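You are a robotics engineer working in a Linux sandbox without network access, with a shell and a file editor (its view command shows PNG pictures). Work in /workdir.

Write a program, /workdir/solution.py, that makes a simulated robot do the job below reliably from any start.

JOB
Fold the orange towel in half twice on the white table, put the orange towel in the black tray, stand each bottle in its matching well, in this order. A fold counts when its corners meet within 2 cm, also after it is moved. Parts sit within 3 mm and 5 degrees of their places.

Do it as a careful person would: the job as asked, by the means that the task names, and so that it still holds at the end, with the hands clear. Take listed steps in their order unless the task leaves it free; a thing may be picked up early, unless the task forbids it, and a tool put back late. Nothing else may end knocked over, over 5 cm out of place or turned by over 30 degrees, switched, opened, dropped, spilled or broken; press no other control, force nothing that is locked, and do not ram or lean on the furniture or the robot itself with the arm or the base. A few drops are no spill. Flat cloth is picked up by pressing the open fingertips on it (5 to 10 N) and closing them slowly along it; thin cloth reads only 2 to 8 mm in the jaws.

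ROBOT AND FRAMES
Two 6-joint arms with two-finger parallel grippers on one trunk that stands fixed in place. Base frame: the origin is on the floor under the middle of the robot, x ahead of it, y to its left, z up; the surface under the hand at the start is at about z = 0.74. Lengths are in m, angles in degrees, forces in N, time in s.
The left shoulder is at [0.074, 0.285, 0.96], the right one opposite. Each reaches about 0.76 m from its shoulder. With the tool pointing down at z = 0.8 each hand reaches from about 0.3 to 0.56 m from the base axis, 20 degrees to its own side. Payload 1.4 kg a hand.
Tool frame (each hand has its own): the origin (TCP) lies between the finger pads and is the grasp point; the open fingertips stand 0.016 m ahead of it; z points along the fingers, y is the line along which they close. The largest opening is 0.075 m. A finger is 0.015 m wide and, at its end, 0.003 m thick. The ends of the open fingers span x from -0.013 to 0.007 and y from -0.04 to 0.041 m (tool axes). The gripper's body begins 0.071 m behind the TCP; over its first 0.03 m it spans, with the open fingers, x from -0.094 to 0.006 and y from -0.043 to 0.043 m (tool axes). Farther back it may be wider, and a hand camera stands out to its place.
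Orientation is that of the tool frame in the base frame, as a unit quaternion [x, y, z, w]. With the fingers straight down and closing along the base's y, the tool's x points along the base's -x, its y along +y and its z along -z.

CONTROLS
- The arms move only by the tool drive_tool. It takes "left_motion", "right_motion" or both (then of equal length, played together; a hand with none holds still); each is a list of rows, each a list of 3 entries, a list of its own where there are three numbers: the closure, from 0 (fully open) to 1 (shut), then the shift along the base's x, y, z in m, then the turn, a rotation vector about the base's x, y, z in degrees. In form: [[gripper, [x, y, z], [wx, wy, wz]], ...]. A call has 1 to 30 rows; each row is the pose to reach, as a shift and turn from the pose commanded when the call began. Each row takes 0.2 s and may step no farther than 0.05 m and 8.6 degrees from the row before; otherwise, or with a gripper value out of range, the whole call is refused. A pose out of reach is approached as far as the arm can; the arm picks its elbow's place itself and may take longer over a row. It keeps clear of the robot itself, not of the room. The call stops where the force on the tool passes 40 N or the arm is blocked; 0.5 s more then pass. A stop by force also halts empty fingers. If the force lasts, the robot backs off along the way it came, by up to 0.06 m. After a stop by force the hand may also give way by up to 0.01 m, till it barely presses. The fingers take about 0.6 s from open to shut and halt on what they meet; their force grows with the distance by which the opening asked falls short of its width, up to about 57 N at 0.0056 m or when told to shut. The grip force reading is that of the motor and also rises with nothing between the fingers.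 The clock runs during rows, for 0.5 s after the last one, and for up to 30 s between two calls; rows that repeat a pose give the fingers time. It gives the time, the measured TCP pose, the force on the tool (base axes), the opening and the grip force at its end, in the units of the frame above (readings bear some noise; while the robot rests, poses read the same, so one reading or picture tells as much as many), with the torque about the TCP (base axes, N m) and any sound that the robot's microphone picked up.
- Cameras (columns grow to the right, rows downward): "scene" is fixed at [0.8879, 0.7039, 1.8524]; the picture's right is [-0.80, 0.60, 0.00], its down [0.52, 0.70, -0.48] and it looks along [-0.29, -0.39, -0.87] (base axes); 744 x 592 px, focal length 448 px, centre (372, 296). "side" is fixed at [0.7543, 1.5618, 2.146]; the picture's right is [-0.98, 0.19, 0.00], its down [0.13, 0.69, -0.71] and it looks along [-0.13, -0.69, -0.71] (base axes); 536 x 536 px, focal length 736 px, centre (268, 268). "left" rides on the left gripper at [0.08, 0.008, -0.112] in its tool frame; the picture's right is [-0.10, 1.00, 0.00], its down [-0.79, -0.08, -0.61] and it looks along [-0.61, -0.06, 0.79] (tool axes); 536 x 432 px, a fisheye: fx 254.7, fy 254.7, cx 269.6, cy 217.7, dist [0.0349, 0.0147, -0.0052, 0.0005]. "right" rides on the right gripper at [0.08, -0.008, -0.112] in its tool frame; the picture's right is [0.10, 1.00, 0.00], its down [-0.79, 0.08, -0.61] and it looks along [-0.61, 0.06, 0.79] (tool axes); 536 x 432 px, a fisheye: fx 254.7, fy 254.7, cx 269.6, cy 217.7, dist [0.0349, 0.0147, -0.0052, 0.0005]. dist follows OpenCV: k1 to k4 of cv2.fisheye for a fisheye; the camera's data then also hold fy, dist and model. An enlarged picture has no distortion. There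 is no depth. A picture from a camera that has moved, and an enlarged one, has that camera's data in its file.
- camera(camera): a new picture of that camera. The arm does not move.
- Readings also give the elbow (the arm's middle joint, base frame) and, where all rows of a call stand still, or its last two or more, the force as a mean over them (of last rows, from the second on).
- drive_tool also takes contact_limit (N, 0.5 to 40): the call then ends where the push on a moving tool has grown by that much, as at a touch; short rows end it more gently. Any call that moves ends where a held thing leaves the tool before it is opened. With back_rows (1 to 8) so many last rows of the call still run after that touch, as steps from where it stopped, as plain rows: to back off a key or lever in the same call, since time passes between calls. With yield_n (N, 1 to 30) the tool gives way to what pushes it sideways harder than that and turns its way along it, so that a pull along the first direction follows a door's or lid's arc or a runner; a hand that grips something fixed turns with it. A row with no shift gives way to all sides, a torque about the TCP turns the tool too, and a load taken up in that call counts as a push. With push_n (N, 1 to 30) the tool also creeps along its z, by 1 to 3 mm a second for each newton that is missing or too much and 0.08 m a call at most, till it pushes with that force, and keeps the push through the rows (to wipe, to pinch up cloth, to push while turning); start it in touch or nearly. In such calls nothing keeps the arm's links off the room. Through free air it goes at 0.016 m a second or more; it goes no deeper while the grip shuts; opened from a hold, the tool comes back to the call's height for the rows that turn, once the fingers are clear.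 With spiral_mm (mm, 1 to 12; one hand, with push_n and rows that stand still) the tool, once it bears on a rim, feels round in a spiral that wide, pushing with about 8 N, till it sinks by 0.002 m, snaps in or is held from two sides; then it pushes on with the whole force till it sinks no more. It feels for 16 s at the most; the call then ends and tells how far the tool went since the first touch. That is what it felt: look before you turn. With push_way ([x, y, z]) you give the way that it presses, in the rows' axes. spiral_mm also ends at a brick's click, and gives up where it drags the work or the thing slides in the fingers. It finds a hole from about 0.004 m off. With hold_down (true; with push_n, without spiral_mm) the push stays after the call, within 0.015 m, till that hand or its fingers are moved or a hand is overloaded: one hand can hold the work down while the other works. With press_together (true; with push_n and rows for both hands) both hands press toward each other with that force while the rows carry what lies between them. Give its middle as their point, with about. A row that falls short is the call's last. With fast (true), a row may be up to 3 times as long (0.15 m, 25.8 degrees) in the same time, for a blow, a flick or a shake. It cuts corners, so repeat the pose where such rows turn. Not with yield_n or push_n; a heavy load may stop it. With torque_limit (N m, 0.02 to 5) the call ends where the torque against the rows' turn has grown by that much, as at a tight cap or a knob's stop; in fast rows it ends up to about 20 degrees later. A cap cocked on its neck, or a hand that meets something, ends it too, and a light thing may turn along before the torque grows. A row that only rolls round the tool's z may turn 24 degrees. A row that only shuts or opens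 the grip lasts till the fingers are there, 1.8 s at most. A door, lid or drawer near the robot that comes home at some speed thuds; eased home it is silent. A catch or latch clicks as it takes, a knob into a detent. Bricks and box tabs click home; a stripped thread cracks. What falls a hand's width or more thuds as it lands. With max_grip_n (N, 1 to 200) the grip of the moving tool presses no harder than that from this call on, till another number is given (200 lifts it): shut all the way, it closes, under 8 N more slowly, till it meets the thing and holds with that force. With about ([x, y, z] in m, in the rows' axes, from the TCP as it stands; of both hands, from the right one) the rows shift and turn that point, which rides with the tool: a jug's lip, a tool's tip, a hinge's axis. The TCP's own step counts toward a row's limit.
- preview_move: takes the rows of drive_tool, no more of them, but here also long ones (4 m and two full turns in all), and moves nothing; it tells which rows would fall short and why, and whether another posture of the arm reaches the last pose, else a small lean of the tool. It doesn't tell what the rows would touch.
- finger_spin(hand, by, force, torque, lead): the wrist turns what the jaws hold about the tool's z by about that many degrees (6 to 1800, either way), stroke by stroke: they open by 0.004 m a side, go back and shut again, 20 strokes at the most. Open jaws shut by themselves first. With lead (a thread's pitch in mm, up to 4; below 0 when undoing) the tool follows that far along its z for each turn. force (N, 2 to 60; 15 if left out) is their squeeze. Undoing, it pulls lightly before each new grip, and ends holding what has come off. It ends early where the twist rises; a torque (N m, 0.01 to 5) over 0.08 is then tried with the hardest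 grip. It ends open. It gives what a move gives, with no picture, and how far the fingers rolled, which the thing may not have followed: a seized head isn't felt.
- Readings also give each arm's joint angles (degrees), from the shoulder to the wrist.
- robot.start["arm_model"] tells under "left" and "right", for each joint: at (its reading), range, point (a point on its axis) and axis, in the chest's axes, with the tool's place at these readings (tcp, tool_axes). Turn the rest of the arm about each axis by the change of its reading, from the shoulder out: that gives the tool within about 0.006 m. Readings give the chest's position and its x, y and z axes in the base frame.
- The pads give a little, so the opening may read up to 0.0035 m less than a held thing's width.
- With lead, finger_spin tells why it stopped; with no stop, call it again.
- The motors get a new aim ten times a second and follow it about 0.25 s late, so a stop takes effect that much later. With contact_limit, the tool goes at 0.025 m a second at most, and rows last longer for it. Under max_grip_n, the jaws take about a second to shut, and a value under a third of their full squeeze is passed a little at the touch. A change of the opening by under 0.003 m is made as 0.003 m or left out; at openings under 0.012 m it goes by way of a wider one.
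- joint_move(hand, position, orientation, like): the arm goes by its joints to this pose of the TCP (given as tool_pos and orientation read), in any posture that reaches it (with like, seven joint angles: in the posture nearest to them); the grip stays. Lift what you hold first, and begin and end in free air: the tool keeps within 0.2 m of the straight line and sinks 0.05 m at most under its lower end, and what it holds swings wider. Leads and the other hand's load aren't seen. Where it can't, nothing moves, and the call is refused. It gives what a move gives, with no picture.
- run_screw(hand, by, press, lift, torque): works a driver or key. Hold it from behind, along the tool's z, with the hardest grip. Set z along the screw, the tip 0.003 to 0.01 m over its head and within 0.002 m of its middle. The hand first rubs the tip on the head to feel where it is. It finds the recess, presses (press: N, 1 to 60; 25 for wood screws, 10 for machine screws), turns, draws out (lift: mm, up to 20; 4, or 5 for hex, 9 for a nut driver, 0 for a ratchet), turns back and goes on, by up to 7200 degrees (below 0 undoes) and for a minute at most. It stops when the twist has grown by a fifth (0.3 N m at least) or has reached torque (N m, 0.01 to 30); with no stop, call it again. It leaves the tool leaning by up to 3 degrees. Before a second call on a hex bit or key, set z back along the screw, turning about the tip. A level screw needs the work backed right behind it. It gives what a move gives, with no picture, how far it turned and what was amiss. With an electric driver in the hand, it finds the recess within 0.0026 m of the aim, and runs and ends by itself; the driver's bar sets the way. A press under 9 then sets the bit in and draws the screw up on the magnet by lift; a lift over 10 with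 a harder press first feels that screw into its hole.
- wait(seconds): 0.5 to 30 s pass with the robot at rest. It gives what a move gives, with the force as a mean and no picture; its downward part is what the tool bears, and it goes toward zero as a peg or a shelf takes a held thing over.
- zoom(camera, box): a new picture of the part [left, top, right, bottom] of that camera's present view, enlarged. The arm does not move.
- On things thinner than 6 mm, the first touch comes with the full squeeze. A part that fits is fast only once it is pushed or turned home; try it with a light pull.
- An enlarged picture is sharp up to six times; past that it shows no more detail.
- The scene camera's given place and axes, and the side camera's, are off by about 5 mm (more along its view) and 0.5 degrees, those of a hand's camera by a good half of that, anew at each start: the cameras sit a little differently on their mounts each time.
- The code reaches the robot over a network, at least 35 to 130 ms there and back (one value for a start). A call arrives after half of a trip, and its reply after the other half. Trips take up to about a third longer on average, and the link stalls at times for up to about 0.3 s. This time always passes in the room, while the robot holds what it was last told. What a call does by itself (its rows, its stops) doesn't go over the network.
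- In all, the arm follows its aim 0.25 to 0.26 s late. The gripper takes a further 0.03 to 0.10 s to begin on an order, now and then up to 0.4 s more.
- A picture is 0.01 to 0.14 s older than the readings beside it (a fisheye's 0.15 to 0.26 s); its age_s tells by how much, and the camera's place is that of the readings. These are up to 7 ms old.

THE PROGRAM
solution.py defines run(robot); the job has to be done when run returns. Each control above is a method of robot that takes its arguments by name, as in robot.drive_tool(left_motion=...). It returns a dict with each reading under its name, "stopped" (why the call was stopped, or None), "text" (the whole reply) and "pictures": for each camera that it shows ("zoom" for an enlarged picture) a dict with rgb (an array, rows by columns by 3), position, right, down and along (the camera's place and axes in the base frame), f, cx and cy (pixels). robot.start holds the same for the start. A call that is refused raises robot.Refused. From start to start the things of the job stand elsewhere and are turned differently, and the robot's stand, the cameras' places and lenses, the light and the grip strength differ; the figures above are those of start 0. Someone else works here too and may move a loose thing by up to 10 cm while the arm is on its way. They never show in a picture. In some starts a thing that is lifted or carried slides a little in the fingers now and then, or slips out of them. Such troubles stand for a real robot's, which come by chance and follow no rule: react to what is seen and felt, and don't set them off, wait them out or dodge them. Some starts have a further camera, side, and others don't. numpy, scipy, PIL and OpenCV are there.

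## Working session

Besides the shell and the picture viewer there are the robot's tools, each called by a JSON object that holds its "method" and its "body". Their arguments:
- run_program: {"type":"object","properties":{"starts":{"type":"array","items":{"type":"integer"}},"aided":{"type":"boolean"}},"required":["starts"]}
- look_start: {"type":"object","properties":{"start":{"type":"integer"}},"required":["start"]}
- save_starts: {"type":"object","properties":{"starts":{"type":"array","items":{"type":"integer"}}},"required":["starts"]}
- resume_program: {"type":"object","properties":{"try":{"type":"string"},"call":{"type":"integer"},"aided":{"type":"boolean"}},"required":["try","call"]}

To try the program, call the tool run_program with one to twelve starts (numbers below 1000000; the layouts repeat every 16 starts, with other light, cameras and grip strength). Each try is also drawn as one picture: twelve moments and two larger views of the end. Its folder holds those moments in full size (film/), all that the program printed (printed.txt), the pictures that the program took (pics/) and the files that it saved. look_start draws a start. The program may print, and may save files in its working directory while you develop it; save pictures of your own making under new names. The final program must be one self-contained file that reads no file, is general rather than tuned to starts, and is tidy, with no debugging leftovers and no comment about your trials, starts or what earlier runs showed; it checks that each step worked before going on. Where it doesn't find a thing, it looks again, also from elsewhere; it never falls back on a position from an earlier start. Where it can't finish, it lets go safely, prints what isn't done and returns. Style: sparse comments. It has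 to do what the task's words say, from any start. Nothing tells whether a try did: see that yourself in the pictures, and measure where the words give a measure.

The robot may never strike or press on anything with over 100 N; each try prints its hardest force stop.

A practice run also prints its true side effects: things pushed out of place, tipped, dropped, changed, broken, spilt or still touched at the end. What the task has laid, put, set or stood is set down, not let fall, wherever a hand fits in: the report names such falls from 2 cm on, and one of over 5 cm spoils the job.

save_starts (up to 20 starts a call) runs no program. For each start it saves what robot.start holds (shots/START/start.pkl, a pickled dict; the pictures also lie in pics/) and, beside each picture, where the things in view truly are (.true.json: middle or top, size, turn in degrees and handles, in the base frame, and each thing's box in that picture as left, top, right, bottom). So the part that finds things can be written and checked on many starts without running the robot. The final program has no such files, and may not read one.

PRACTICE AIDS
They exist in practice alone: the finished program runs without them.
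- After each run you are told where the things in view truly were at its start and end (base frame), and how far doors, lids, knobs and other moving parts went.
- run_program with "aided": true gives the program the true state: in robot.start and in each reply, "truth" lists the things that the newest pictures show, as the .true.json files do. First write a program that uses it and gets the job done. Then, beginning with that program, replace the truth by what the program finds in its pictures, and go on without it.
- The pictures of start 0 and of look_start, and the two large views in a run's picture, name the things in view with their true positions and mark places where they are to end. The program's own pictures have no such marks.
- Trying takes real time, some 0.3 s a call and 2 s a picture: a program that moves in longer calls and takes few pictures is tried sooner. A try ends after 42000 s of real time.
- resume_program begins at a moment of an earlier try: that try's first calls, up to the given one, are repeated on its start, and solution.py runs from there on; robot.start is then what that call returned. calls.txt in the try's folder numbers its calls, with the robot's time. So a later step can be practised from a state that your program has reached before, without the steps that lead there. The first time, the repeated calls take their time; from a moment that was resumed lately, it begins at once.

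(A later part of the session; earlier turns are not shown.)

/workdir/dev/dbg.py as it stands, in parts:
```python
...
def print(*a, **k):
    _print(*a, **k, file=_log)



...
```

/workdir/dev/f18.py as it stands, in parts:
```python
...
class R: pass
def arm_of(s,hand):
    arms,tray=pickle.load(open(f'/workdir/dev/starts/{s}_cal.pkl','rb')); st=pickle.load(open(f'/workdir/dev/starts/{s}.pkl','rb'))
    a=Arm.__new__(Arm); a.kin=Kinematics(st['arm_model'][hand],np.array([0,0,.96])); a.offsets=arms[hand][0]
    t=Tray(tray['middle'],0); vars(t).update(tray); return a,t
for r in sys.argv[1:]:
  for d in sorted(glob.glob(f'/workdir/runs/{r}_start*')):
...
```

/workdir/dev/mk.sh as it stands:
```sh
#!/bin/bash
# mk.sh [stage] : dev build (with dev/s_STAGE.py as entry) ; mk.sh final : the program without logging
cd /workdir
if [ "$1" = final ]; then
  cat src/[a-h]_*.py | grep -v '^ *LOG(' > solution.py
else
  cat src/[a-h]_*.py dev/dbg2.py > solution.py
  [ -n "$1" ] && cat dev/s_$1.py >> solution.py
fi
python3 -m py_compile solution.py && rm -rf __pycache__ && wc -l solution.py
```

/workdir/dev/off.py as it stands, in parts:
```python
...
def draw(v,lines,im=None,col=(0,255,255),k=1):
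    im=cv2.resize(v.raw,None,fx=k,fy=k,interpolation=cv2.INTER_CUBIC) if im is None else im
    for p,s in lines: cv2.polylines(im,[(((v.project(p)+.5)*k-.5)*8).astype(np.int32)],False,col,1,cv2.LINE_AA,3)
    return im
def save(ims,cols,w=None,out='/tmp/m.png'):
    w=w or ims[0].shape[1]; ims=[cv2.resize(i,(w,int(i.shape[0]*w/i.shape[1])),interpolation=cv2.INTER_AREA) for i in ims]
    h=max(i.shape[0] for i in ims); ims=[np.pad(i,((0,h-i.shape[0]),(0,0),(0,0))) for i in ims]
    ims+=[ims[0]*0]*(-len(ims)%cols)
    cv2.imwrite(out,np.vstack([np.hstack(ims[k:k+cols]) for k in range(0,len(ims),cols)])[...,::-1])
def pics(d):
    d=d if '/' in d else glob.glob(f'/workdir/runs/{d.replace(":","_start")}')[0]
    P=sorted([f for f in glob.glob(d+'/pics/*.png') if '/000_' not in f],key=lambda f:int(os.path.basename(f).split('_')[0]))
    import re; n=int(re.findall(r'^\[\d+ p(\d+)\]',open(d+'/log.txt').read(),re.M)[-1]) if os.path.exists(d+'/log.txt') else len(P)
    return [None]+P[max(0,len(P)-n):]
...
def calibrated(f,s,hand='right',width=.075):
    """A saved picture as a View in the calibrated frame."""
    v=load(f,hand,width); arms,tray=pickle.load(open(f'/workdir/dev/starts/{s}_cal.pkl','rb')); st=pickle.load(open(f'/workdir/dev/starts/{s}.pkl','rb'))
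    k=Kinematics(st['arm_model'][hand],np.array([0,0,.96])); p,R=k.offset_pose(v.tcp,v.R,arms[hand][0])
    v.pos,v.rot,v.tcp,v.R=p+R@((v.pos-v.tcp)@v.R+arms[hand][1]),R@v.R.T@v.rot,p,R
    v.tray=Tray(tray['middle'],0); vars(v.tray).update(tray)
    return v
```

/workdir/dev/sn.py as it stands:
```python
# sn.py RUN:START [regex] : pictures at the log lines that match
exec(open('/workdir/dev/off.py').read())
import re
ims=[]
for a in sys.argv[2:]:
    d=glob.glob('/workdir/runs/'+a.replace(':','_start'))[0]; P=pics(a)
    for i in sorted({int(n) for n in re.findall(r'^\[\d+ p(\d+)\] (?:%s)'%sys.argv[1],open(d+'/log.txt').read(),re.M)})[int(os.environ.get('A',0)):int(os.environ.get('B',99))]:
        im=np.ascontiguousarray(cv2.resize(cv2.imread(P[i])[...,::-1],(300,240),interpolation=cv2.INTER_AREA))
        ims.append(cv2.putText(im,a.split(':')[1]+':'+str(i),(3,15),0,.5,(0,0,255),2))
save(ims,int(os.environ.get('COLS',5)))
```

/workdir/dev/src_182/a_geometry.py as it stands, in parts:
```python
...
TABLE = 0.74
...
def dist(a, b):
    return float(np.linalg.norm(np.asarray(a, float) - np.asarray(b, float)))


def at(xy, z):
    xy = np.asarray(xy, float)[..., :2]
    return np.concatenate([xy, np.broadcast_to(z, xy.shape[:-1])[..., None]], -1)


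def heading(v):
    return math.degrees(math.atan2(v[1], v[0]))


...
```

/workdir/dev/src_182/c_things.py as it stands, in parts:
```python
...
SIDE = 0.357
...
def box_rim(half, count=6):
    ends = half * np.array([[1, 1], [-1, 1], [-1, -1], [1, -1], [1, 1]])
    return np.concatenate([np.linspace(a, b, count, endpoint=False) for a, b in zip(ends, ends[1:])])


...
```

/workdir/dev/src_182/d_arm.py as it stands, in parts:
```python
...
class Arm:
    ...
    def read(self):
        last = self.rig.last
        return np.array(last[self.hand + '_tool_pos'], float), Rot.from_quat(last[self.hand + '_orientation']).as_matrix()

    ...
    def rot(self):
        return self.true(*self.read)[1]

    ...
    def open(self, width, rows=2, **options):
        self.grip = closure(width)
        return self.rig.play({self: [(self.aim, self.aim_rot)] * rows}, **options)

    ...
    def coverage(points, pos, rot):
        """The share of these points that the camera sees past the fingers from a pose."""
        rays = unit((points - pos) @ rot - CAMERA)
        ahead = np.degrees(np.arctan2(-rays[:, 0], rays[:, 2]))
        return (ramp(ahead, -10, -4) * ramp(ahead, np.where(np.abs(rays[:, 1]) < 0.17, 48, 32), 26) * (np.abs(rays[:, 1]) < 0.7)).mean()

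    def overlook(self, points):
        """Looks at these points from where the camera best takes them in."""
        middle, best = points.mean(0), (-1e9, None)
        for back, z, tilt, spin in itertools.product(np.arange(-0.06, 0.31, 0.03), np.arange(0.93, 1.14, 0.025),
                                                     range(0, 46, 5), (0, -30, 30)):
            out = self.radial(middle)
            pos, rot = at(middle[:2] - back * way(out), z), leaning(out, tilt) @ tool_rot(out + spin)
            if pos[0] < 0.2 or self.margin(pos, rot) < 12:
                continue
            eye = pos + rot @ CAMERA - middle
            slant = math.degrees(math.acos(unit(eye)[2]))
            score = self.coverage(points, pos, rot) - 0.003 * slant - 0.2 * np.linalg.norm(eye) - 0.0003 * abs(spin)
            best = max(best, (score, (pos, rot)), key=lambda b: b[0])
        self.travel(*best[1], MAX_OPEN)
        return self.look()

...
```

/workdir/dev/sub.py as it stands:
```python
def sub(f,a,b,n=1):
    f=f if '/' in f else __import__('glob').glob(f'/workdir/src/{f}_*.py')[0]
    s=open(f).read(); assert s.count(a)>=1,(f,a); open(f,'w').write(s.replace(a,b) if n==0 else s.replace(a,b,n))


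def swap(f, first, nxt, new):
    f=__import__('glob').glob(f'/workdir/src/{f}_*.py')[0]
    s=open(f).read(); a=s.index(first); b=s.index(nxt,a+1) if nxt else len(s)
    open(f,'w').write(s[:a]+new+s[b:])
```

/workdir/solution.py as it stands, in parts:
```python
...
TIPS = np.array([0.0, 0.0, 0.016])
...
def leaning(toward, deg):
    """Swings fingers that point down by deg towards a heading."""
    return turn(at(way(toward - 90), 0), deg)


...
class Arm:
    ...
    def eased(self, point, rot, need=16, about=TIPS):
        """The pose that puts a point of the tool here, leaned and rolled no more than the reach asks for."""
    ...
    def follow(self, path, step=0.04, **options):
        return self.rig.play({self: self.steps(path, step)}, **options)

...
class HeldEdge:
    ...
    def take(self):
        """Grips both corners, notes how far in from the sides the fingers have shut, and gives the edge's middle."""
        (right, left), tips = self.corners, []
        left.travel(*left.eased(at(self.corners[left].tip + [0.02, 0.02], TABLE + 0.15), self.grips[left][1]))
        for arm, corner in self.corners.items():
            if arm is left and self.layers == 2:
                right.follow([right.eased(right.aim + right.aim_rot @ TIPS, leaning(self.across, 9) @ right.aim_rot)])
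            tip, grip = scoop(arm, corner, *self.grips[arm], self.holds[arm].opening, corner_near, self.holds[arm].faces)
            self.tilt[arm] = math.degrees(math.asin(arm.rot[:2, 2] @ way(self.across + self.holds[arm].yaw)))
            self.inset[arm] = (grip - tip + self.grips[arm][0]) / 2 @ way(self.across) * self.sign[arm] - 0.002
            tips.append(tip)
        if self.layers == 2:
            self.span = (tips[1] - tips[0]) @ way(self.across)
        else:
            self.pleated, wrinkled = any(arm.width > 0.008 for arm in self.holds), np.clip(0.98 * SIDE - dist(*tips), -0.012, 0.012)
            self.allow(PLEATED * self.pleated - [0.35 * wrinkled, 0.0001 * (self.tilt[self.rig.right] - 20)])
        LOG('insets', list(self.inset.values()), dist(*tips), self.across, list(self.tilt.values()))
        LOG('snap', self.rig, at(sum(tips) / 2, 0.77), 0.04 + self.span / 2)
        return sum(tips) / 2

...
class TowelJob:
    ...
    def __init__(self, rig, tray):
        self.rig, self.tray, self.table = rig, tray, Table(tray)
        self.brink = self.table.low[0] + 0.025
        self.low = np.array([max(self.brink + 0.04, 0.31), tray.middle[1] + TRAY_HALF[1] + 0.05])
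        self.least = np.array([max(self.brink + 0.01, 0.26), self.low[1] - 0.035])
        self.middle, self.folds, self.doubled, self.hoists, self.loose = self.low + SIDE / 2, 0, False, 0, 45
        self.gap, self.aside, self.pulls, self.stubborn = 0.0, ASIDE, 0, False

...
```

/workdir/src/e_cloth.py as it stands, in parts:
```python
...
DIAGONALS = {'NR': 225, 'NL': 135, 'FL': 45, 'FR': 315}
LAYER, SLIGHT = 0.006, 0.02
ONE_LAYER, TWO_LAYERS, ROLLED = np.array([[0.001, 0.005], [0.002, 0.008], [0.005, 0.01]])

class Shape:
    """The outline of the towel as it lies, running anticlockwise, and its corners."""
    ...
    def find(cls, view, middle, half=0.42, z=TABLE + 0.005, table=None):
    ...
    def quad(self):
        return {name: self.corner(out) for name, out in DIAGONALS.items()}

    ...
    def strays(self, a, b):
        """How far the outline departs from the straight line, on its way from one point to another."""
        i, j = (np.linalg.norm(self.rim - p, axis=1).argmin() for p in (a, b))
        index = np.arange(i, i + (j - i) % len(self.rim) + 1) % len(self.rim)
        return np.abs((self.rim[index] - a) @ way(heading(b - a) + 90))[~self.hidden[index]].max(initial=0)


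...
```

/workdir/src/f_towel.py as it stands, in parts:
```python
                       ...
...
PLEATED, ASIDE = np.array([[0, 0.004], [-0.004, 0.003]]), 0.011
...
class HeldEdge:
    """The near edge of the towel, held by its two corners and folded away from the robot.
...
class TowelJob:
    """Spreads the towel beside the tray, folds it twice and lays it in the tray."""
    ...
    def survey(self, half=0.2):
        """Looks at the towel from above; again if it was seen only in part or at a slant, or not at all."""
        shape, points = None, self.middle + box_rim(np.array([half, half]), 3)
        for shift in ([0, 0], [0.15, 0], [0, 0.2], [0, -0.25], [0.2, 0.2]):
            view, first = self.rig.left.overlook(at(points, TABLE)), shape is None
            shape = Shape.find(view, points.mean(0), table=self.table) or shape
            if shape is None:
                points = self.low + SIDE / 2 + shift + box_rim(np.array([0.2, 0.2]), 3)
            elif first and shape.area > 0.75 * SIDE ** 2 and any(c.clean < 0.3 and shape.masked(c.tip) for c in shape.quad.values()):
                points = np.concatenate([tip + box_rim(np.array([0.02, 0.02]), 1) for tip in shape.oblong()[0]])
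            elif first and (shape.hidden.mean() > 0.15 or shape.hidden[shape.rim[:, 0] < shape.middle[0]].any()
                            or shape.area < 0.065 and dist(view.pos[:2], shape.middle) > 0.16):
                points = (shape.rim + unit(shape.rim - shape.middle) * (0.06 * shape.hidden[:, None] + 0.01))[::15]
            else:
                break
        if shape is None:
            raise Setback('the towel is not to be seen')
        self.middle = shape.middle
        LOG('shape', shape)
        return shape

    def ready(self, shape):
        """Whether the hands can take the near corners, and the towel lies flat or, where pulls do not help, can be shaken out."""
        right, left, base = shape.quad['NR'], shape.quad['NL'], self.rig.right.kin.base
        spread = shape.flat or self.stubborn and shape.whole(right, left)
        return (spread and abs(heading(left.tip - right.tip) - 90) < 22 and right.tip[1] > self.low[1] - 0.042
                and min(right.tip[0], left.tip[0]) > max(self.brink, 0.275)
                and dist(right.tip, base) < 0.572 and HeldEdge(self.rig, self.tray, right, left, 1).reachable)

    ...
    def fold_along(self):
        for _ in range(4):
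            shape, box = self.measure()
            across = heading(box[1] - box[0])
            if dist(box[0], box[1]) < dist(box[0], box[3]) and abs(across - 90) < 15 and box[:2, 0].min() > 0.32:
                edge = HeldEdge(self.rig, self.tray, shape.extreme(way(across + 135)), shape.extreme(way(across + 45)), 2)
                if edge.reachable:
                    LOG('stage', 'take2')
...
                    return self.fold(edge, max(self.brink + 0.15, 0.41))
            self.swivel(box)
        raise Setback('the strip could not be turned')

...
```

```bash
cd /workdir; python3 - <<'E'
exec(open('dev/sub.py').read())
sub('f','(0.003, 0.001))','(0.003, 0.002))')
sub('f','(0.0215, 0.008)','(0.023, 0.0085)')
sub('f','np.array([-0.25, 0.6])','np.array([-0.2, 0.6])')
sub('e','LAYER, SLIGHT = 0.006, 0.02\n','LAYER, SLIGHT = 0.006, 0.0185\n')
E
grep -E "pull|held left|setback" runs/182_start373/log.txt | sed -n 9,26p | cut -c1-100; A=3 B=18 python3 dev/sn.py 'shape' 182:373
```

```text
[118 p26] pull 0.0000 NR [0.3164 0.0853] 1.0000 [0.3074 0.0175]
[129 p28] held left 0.0037
[136 p29] pull 0.0000 FR [0.6343 0.082 ] 0.3879 [0.672  0.0265]
[145 p30] held left 0.0061
[152 p31] pull 0.0000 FL [0.6485 0.3555] 0.8289 [0.6896 0.4066]
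[163 p33] held left 0.0024
[170 p34] pull 0.0000 NL [0.3329 0.3725] 1.0000 [0.2904 0.4044]
[181 p36] held left 0.0037
[188 p37] pull 0.0000 NR [0.3297 0.0654] 1.0000 [0.2957 0.0039]
[199 p39] held left 0.0037
[209 p41] pull 0.0000 NL [0.2896 0.1827] 0.0000 [0.33   0.5445]
[218 p42] held left 0.0048
[228 p44] pull 0.0000 NR [0.4454 0.1934] 0.9326 [0.31   0.0695]
[239 p46] held left 0.0041
[246 p47] pull 0.0000 FL [0.3943 0.4918] 0.8945 [0.67   0.5345]
[267 p51] held left 0.0000
[267 p51] setback the fingers did not catch the towel
[273 p52] pull 0.0000 FR [0.5603 0.305 ] 1.0000 [0.697  0.0545]
```

View /tmp/m.png

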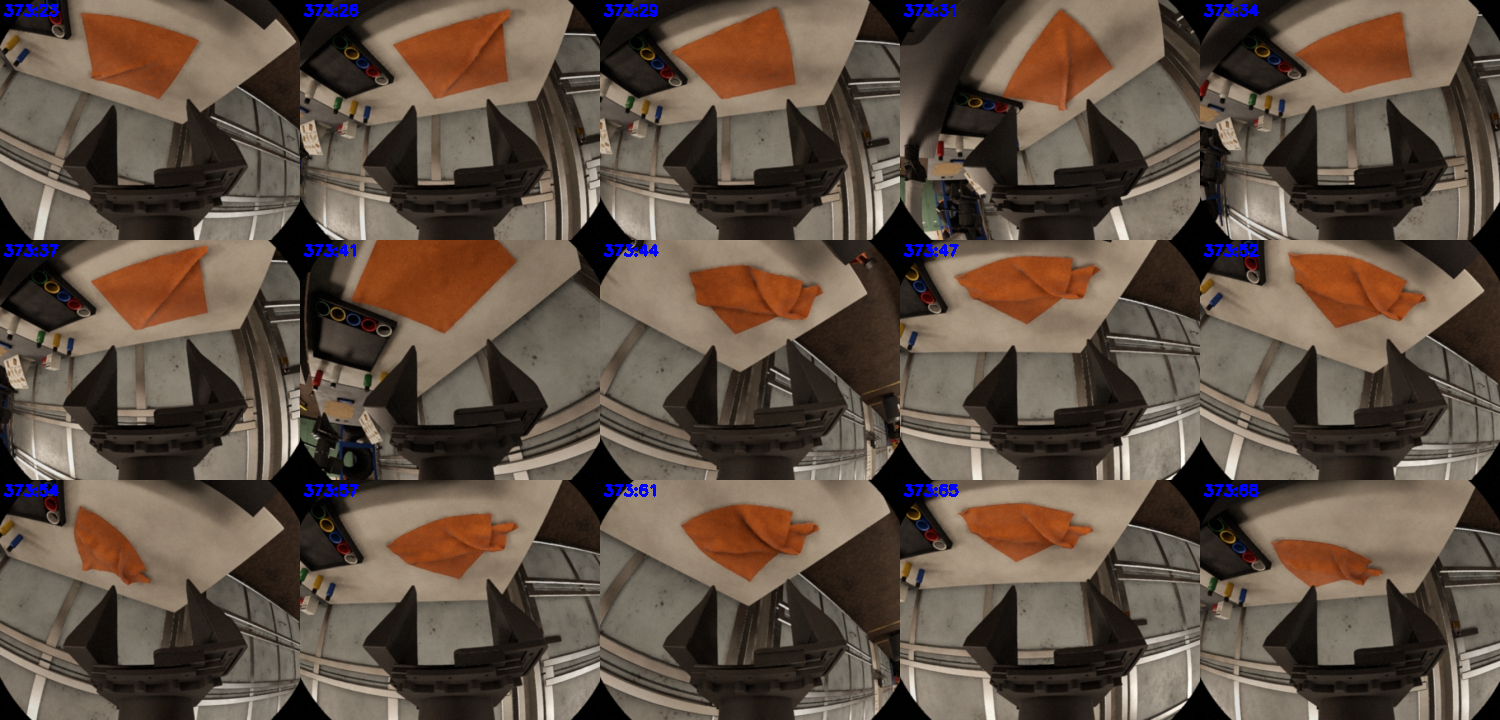

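```bash
cd /workdir; cat > /tmp/v.py <<'E'
exec(open('/workdir/dev/f18.py').read().split('for r in sys.argv')[0])
P=pics('182:373'); rig=R(); rig.right,tray=arm_of(373,'right'); rig.left,_=arm_of(373,'left'); job=TowelJob(rig,tray); ims=[]
print(job.low,job.brink)
for i,mid in ((29,[.48,.2]),(34,[.5,.2]),(40,[.48,.21])):
    v=calibrated(P[i],373,'left'); s=Shape.find(v,np.array(mid),table=job.table); q=list(s.quad.values())
    print(i,round(s.area/SIDE**2,2),s.hidden.mean().round(2),s.flat,job.ready(s),[(c.tip.round(3).tolist(),round(c.clean,2)) for c in q],[(round(dist(a.tip,b.tip),3),round(s.strays(b.tip,a.tip),3)) for a,b in zip(q,q[1:]+q[:1])],[r is not None for _,r in HeldEdge(rig,tray,q[0],q[1],1).grips.values()])
    ims.append(draw(v,[(at(s.rim,TABLE+0.005),1)]))
save(ims,3,400)
E
python3 /tmp/v.py
```

```text
[0.31   0.0345] 0.1741917945389149
29 0.93 0.0 True False [([0.311, 0.023], 0.77), ([0.248, 0.354], 1.0), ([0.595, 0.426], 1.0), ([0.637, 0.084], 0.44)] [(0.336, np.float64(0.009)), (0.354, np.float64(0.011)), (0.345, np.float64(0.01)), (0.331, np.float64(0.009))] [True, True]
34 0.95 0.0 False False [([0.358, 0.02], 1.0), ([0.333, 0.372], 1.0), ([0.676, 0.397], 1.0), ([0.699, 0.06], 0.16)] [(0.354, np.float64(0.01)), (0.344, np.float64(0.003)), (0.338, np.float64(0.009)), (0.343, np.float64(0.006))] [True, True]
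40 0.93 0.02 False False [([0.296, 0.007], 0.54), ([0.273, 0.348], 0.0), ([0.614, 0.391], 1.0), ([0.625, 0.044], 0.63)] [(0.342, np.float64(0.009)), (0.344, np.float64(0.008)), (0.347, np.float64(0.01)), (0.331, np.float64(0.008))] [True, True]
```

View /tmp/m.png

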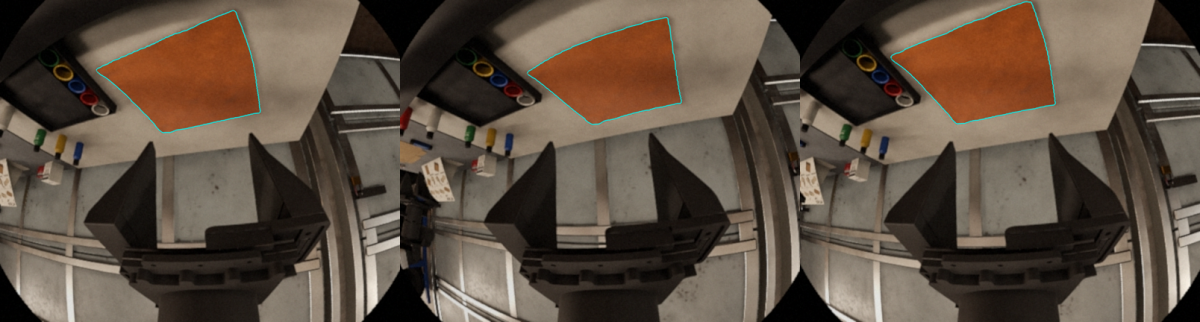

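```bash
cd /workdir; python3 - <<'E'
exec(open('dev/sub.py').read())
sub('d','''    def overlook(self, points):
        """Looks at these points from where the camera best takes them in."""''','''    def overlook(self, points, most_spin=30):
        """Looks at these points from where the camera best takes them in."""''')
sub('d','range(0, 46, 5), (0, -30, 30)):','range(0, 46, 5), range(-most_spin, most_spin + 1, 30)):')
sub('f','''            view, first = self.rig.left.overlook(at(points, TABLE)), shape is None
            shape = Shape.find(view, points.mean(0), table=self.table) or shape
''','''            first = shape is None
            seen = Shape.find(self.rig.left.overlook(at(points, TABLE), 30 if first else 90), points.mean(0), table=self.table)
            shape = seen if first or seen and seen.hidden.mean() < shape.hidden.mean() + 0.02 else shape
''')
E
cat > /tmp/v.py <<'E'
exec(open('/workdir/dev/f18.py').read().split('for r in sys.argv')[0])
a,_=arm_of(373,'left'); out=[]
a.travel=lambda pos,rot,w: out.append((pos,rot)); a.look=lambda:None
for dx in (0,-0.03,0.06,0.12):
  pts=np.concatenate([np.array(t)+[dx,0]+box_rim(np.array([0.02,0.02]),1) for t in ([0.296, 0.007],[0.265, 0.35],[0.614, 0.391],[0.635, 0.044])])
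  for m in (30,90):
    t=time.time(); a.overlook(at(pts,TABLE),m); pos,rot=out[-1]; print(dx,m,a.coverage(at(pts,TABLE),pos,rot).round(2),pos,round(heading(-rot[:,0])),round(math.degrees(math.acos(-rot[2,2]))),round(time.time()-t,1))
E
python3 /tmp/v.py
```

```text
0 30 0.73 [0.4235 0.2055 1.055 ] -46 20 0.3
0 90 0.73 [0.4235 0.2055 1.055 ] -46 20 1.0
-0.03 30 0.72 [0.3936 0.2061 1.055 ] -47 20 0.3
-0.03 90 0.72 [0.3936 0.2061 1.055 ] -47 20 0.7
0.06 30 0.96 [0.2198 0.264  1.03  ] -13 35 0.3
0.06 90 0.96 [0.2198 0.264  1.03  ] -13 35 0.7
0.12 30 0.96 [0.2783 0.2566 1.105 ] -11 30 0.3
0.12 90 0.96 [0.2783 0.2566 1.105 ] -11 30 0.7
```

```bash
cd /workdir; cp dev/src_182/d_arm.py src/d_arm.py; python3 - <<'E'
exec(open('dev/sub.py').read())
sub('f','overlook(at(points, TABLE), 30 if first else 90)','overlook(at(points, TABLE))')
sub('f','max(self.brink + 0.04, 0.31)','max(self.brink + 0.04, 0.325)')
E
diff -r dev/src_182 src; bash dev/mk.sh final; python3 -m pyflakes solution.py 2>&1 | head; grep -c LOG solution.py; cp solution.py dev/final_185.py; rm -rf dev/src_185; cp -r src dev/src_185
```

```text
diff -r dev/src_182/b_view.py src/b_view.py
73c73
<             vivid = vivid - 0.12 * ramp(light, 0.8, 1.05)
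---
>             vivid = vivid - 0.12 * ramp(light, 0.8, 1.05) + 0.22 * ramp(light, 0.36, 0.2)
diff -r dev/src_182/e_cloth.py src/e_cloth.py
3c3
< LAYER, SLIGHT = 0.006, 0.02
---
> LAYER, SLIGHT = 0.006, 0.0185
diff -r dev/src_182/f_towel.py src/f_towel.py
4,7c4,7
< HOLDS_BY_LAYERS = {1: (Hold(0.024, 0.022, 4, 0.068, 0, -20, ONE_LAYER, 0.039, (0.003, -0.016)),
<                        Hold(0.024, 0.022, 4, 0.068, 0, -20, ONE_LAYER, 0.039, (-0.002, -0.011))),
<                    2: (Hold(0.02, 0.018, 22, 0.075, 0, 28, ROLLED, 0.0, (0.003, 0.001)),
<                        Hold(0.03, 0.027, 12, 0.072, -180, 28, TWO_LAYERS, 0.05, (0.0215, 0.008)))}
---
> HOLDS_BY_LAYERS = {1: (Hold(0.024, 0.022, 4, 0.068, 0, -20, ONE_LAYER, 0.039, (0.003, -0.0135)),
>                        Hold(0.024, 0.022, 4, 0.068, 0, -20, ONE_LAYER, 0.039, (-0.0035, -0.009))),
>                    2: (Hold(0.02, 0.018, 22, 0.075, 0, 28, ROLLED, 0.0, (0.003, 0.002)),
>                        Hold(0.03, 0.027, 12, 0.072, -180, 28, TWO_LAYERS, 0.05, (0.023, 0.0085)))}
43c43
<         left, tips = self.rig.left, []
---
>         (right, left), tips = self.corners, []
45a46,47
>             if arm is left and self.layers == 2:
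>                 right.follow([right.eased(right.aim + right.aim_rot @ TIPS, leaning(self.across, 9) @ right.aim_rot)])
227c229
<         self.low = np.array([max(self.brink + 0.04, 0.31), tray.middle[1] + TRAY_HALF[1] + 0.05])
---
>         self.low = np.array([max(self.brink + 0.04, 0.325), tray.middle[1] + TRAY_HALF[1] + 0.05])
236,237c238,240
<             view, first = self.rig.left.overlook(at(points, TABLE)), shape is None
<             shape = Shape.find(view, points.mean(0), table=self.table) or shape
---
>             first = shape is None
>             seen = Shape.find(self.rig.left.overlook(at(points, TABLE)), points.mean(0), table=self.table)
>             shape = seen if first or seen and seen.hidden.mean() < shape.hidden.mean() + 0.02 else shape
456c459
<                     edge.allow(np.clip(self.aside - ASIDE, -0.007, 0.007) * np.array([-0.25, 0.6]))
---
>                     edge.allow(np.clip(self.aside - ASIDE, -0.007, 0.007) * np.array([-0.2, 0.6]))
2008 solution.py
python3.13: No module named pyflakes
0
```

```bash
cd /workdir; python3 - <<'E'
exec(open('dev/sub.py').read())
sub('f','''                right.follow([right.eased(right.aim + right.aim_rot @ TIPS, leaning(self.across, 9) @ right.aim_rot)])
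''','''                away = leaning(self.across, max(0, 37 - self.tilt[right]))
                right.follow([right.eased(right.aim + right.aim_rot @ TIPS, away @ right.aim_rot)])
''')
sub('f','0.0001 * (self.tilt[self.rig.right] - 20)','0.0001 * (self.tilt[right] - 20)')
E
bash dev/mk.sh final; cp solution.py dev/final_185.py; rm -rf dev/src_185; cp -r src dev/src_185
```

```text
2009 solution.py
```

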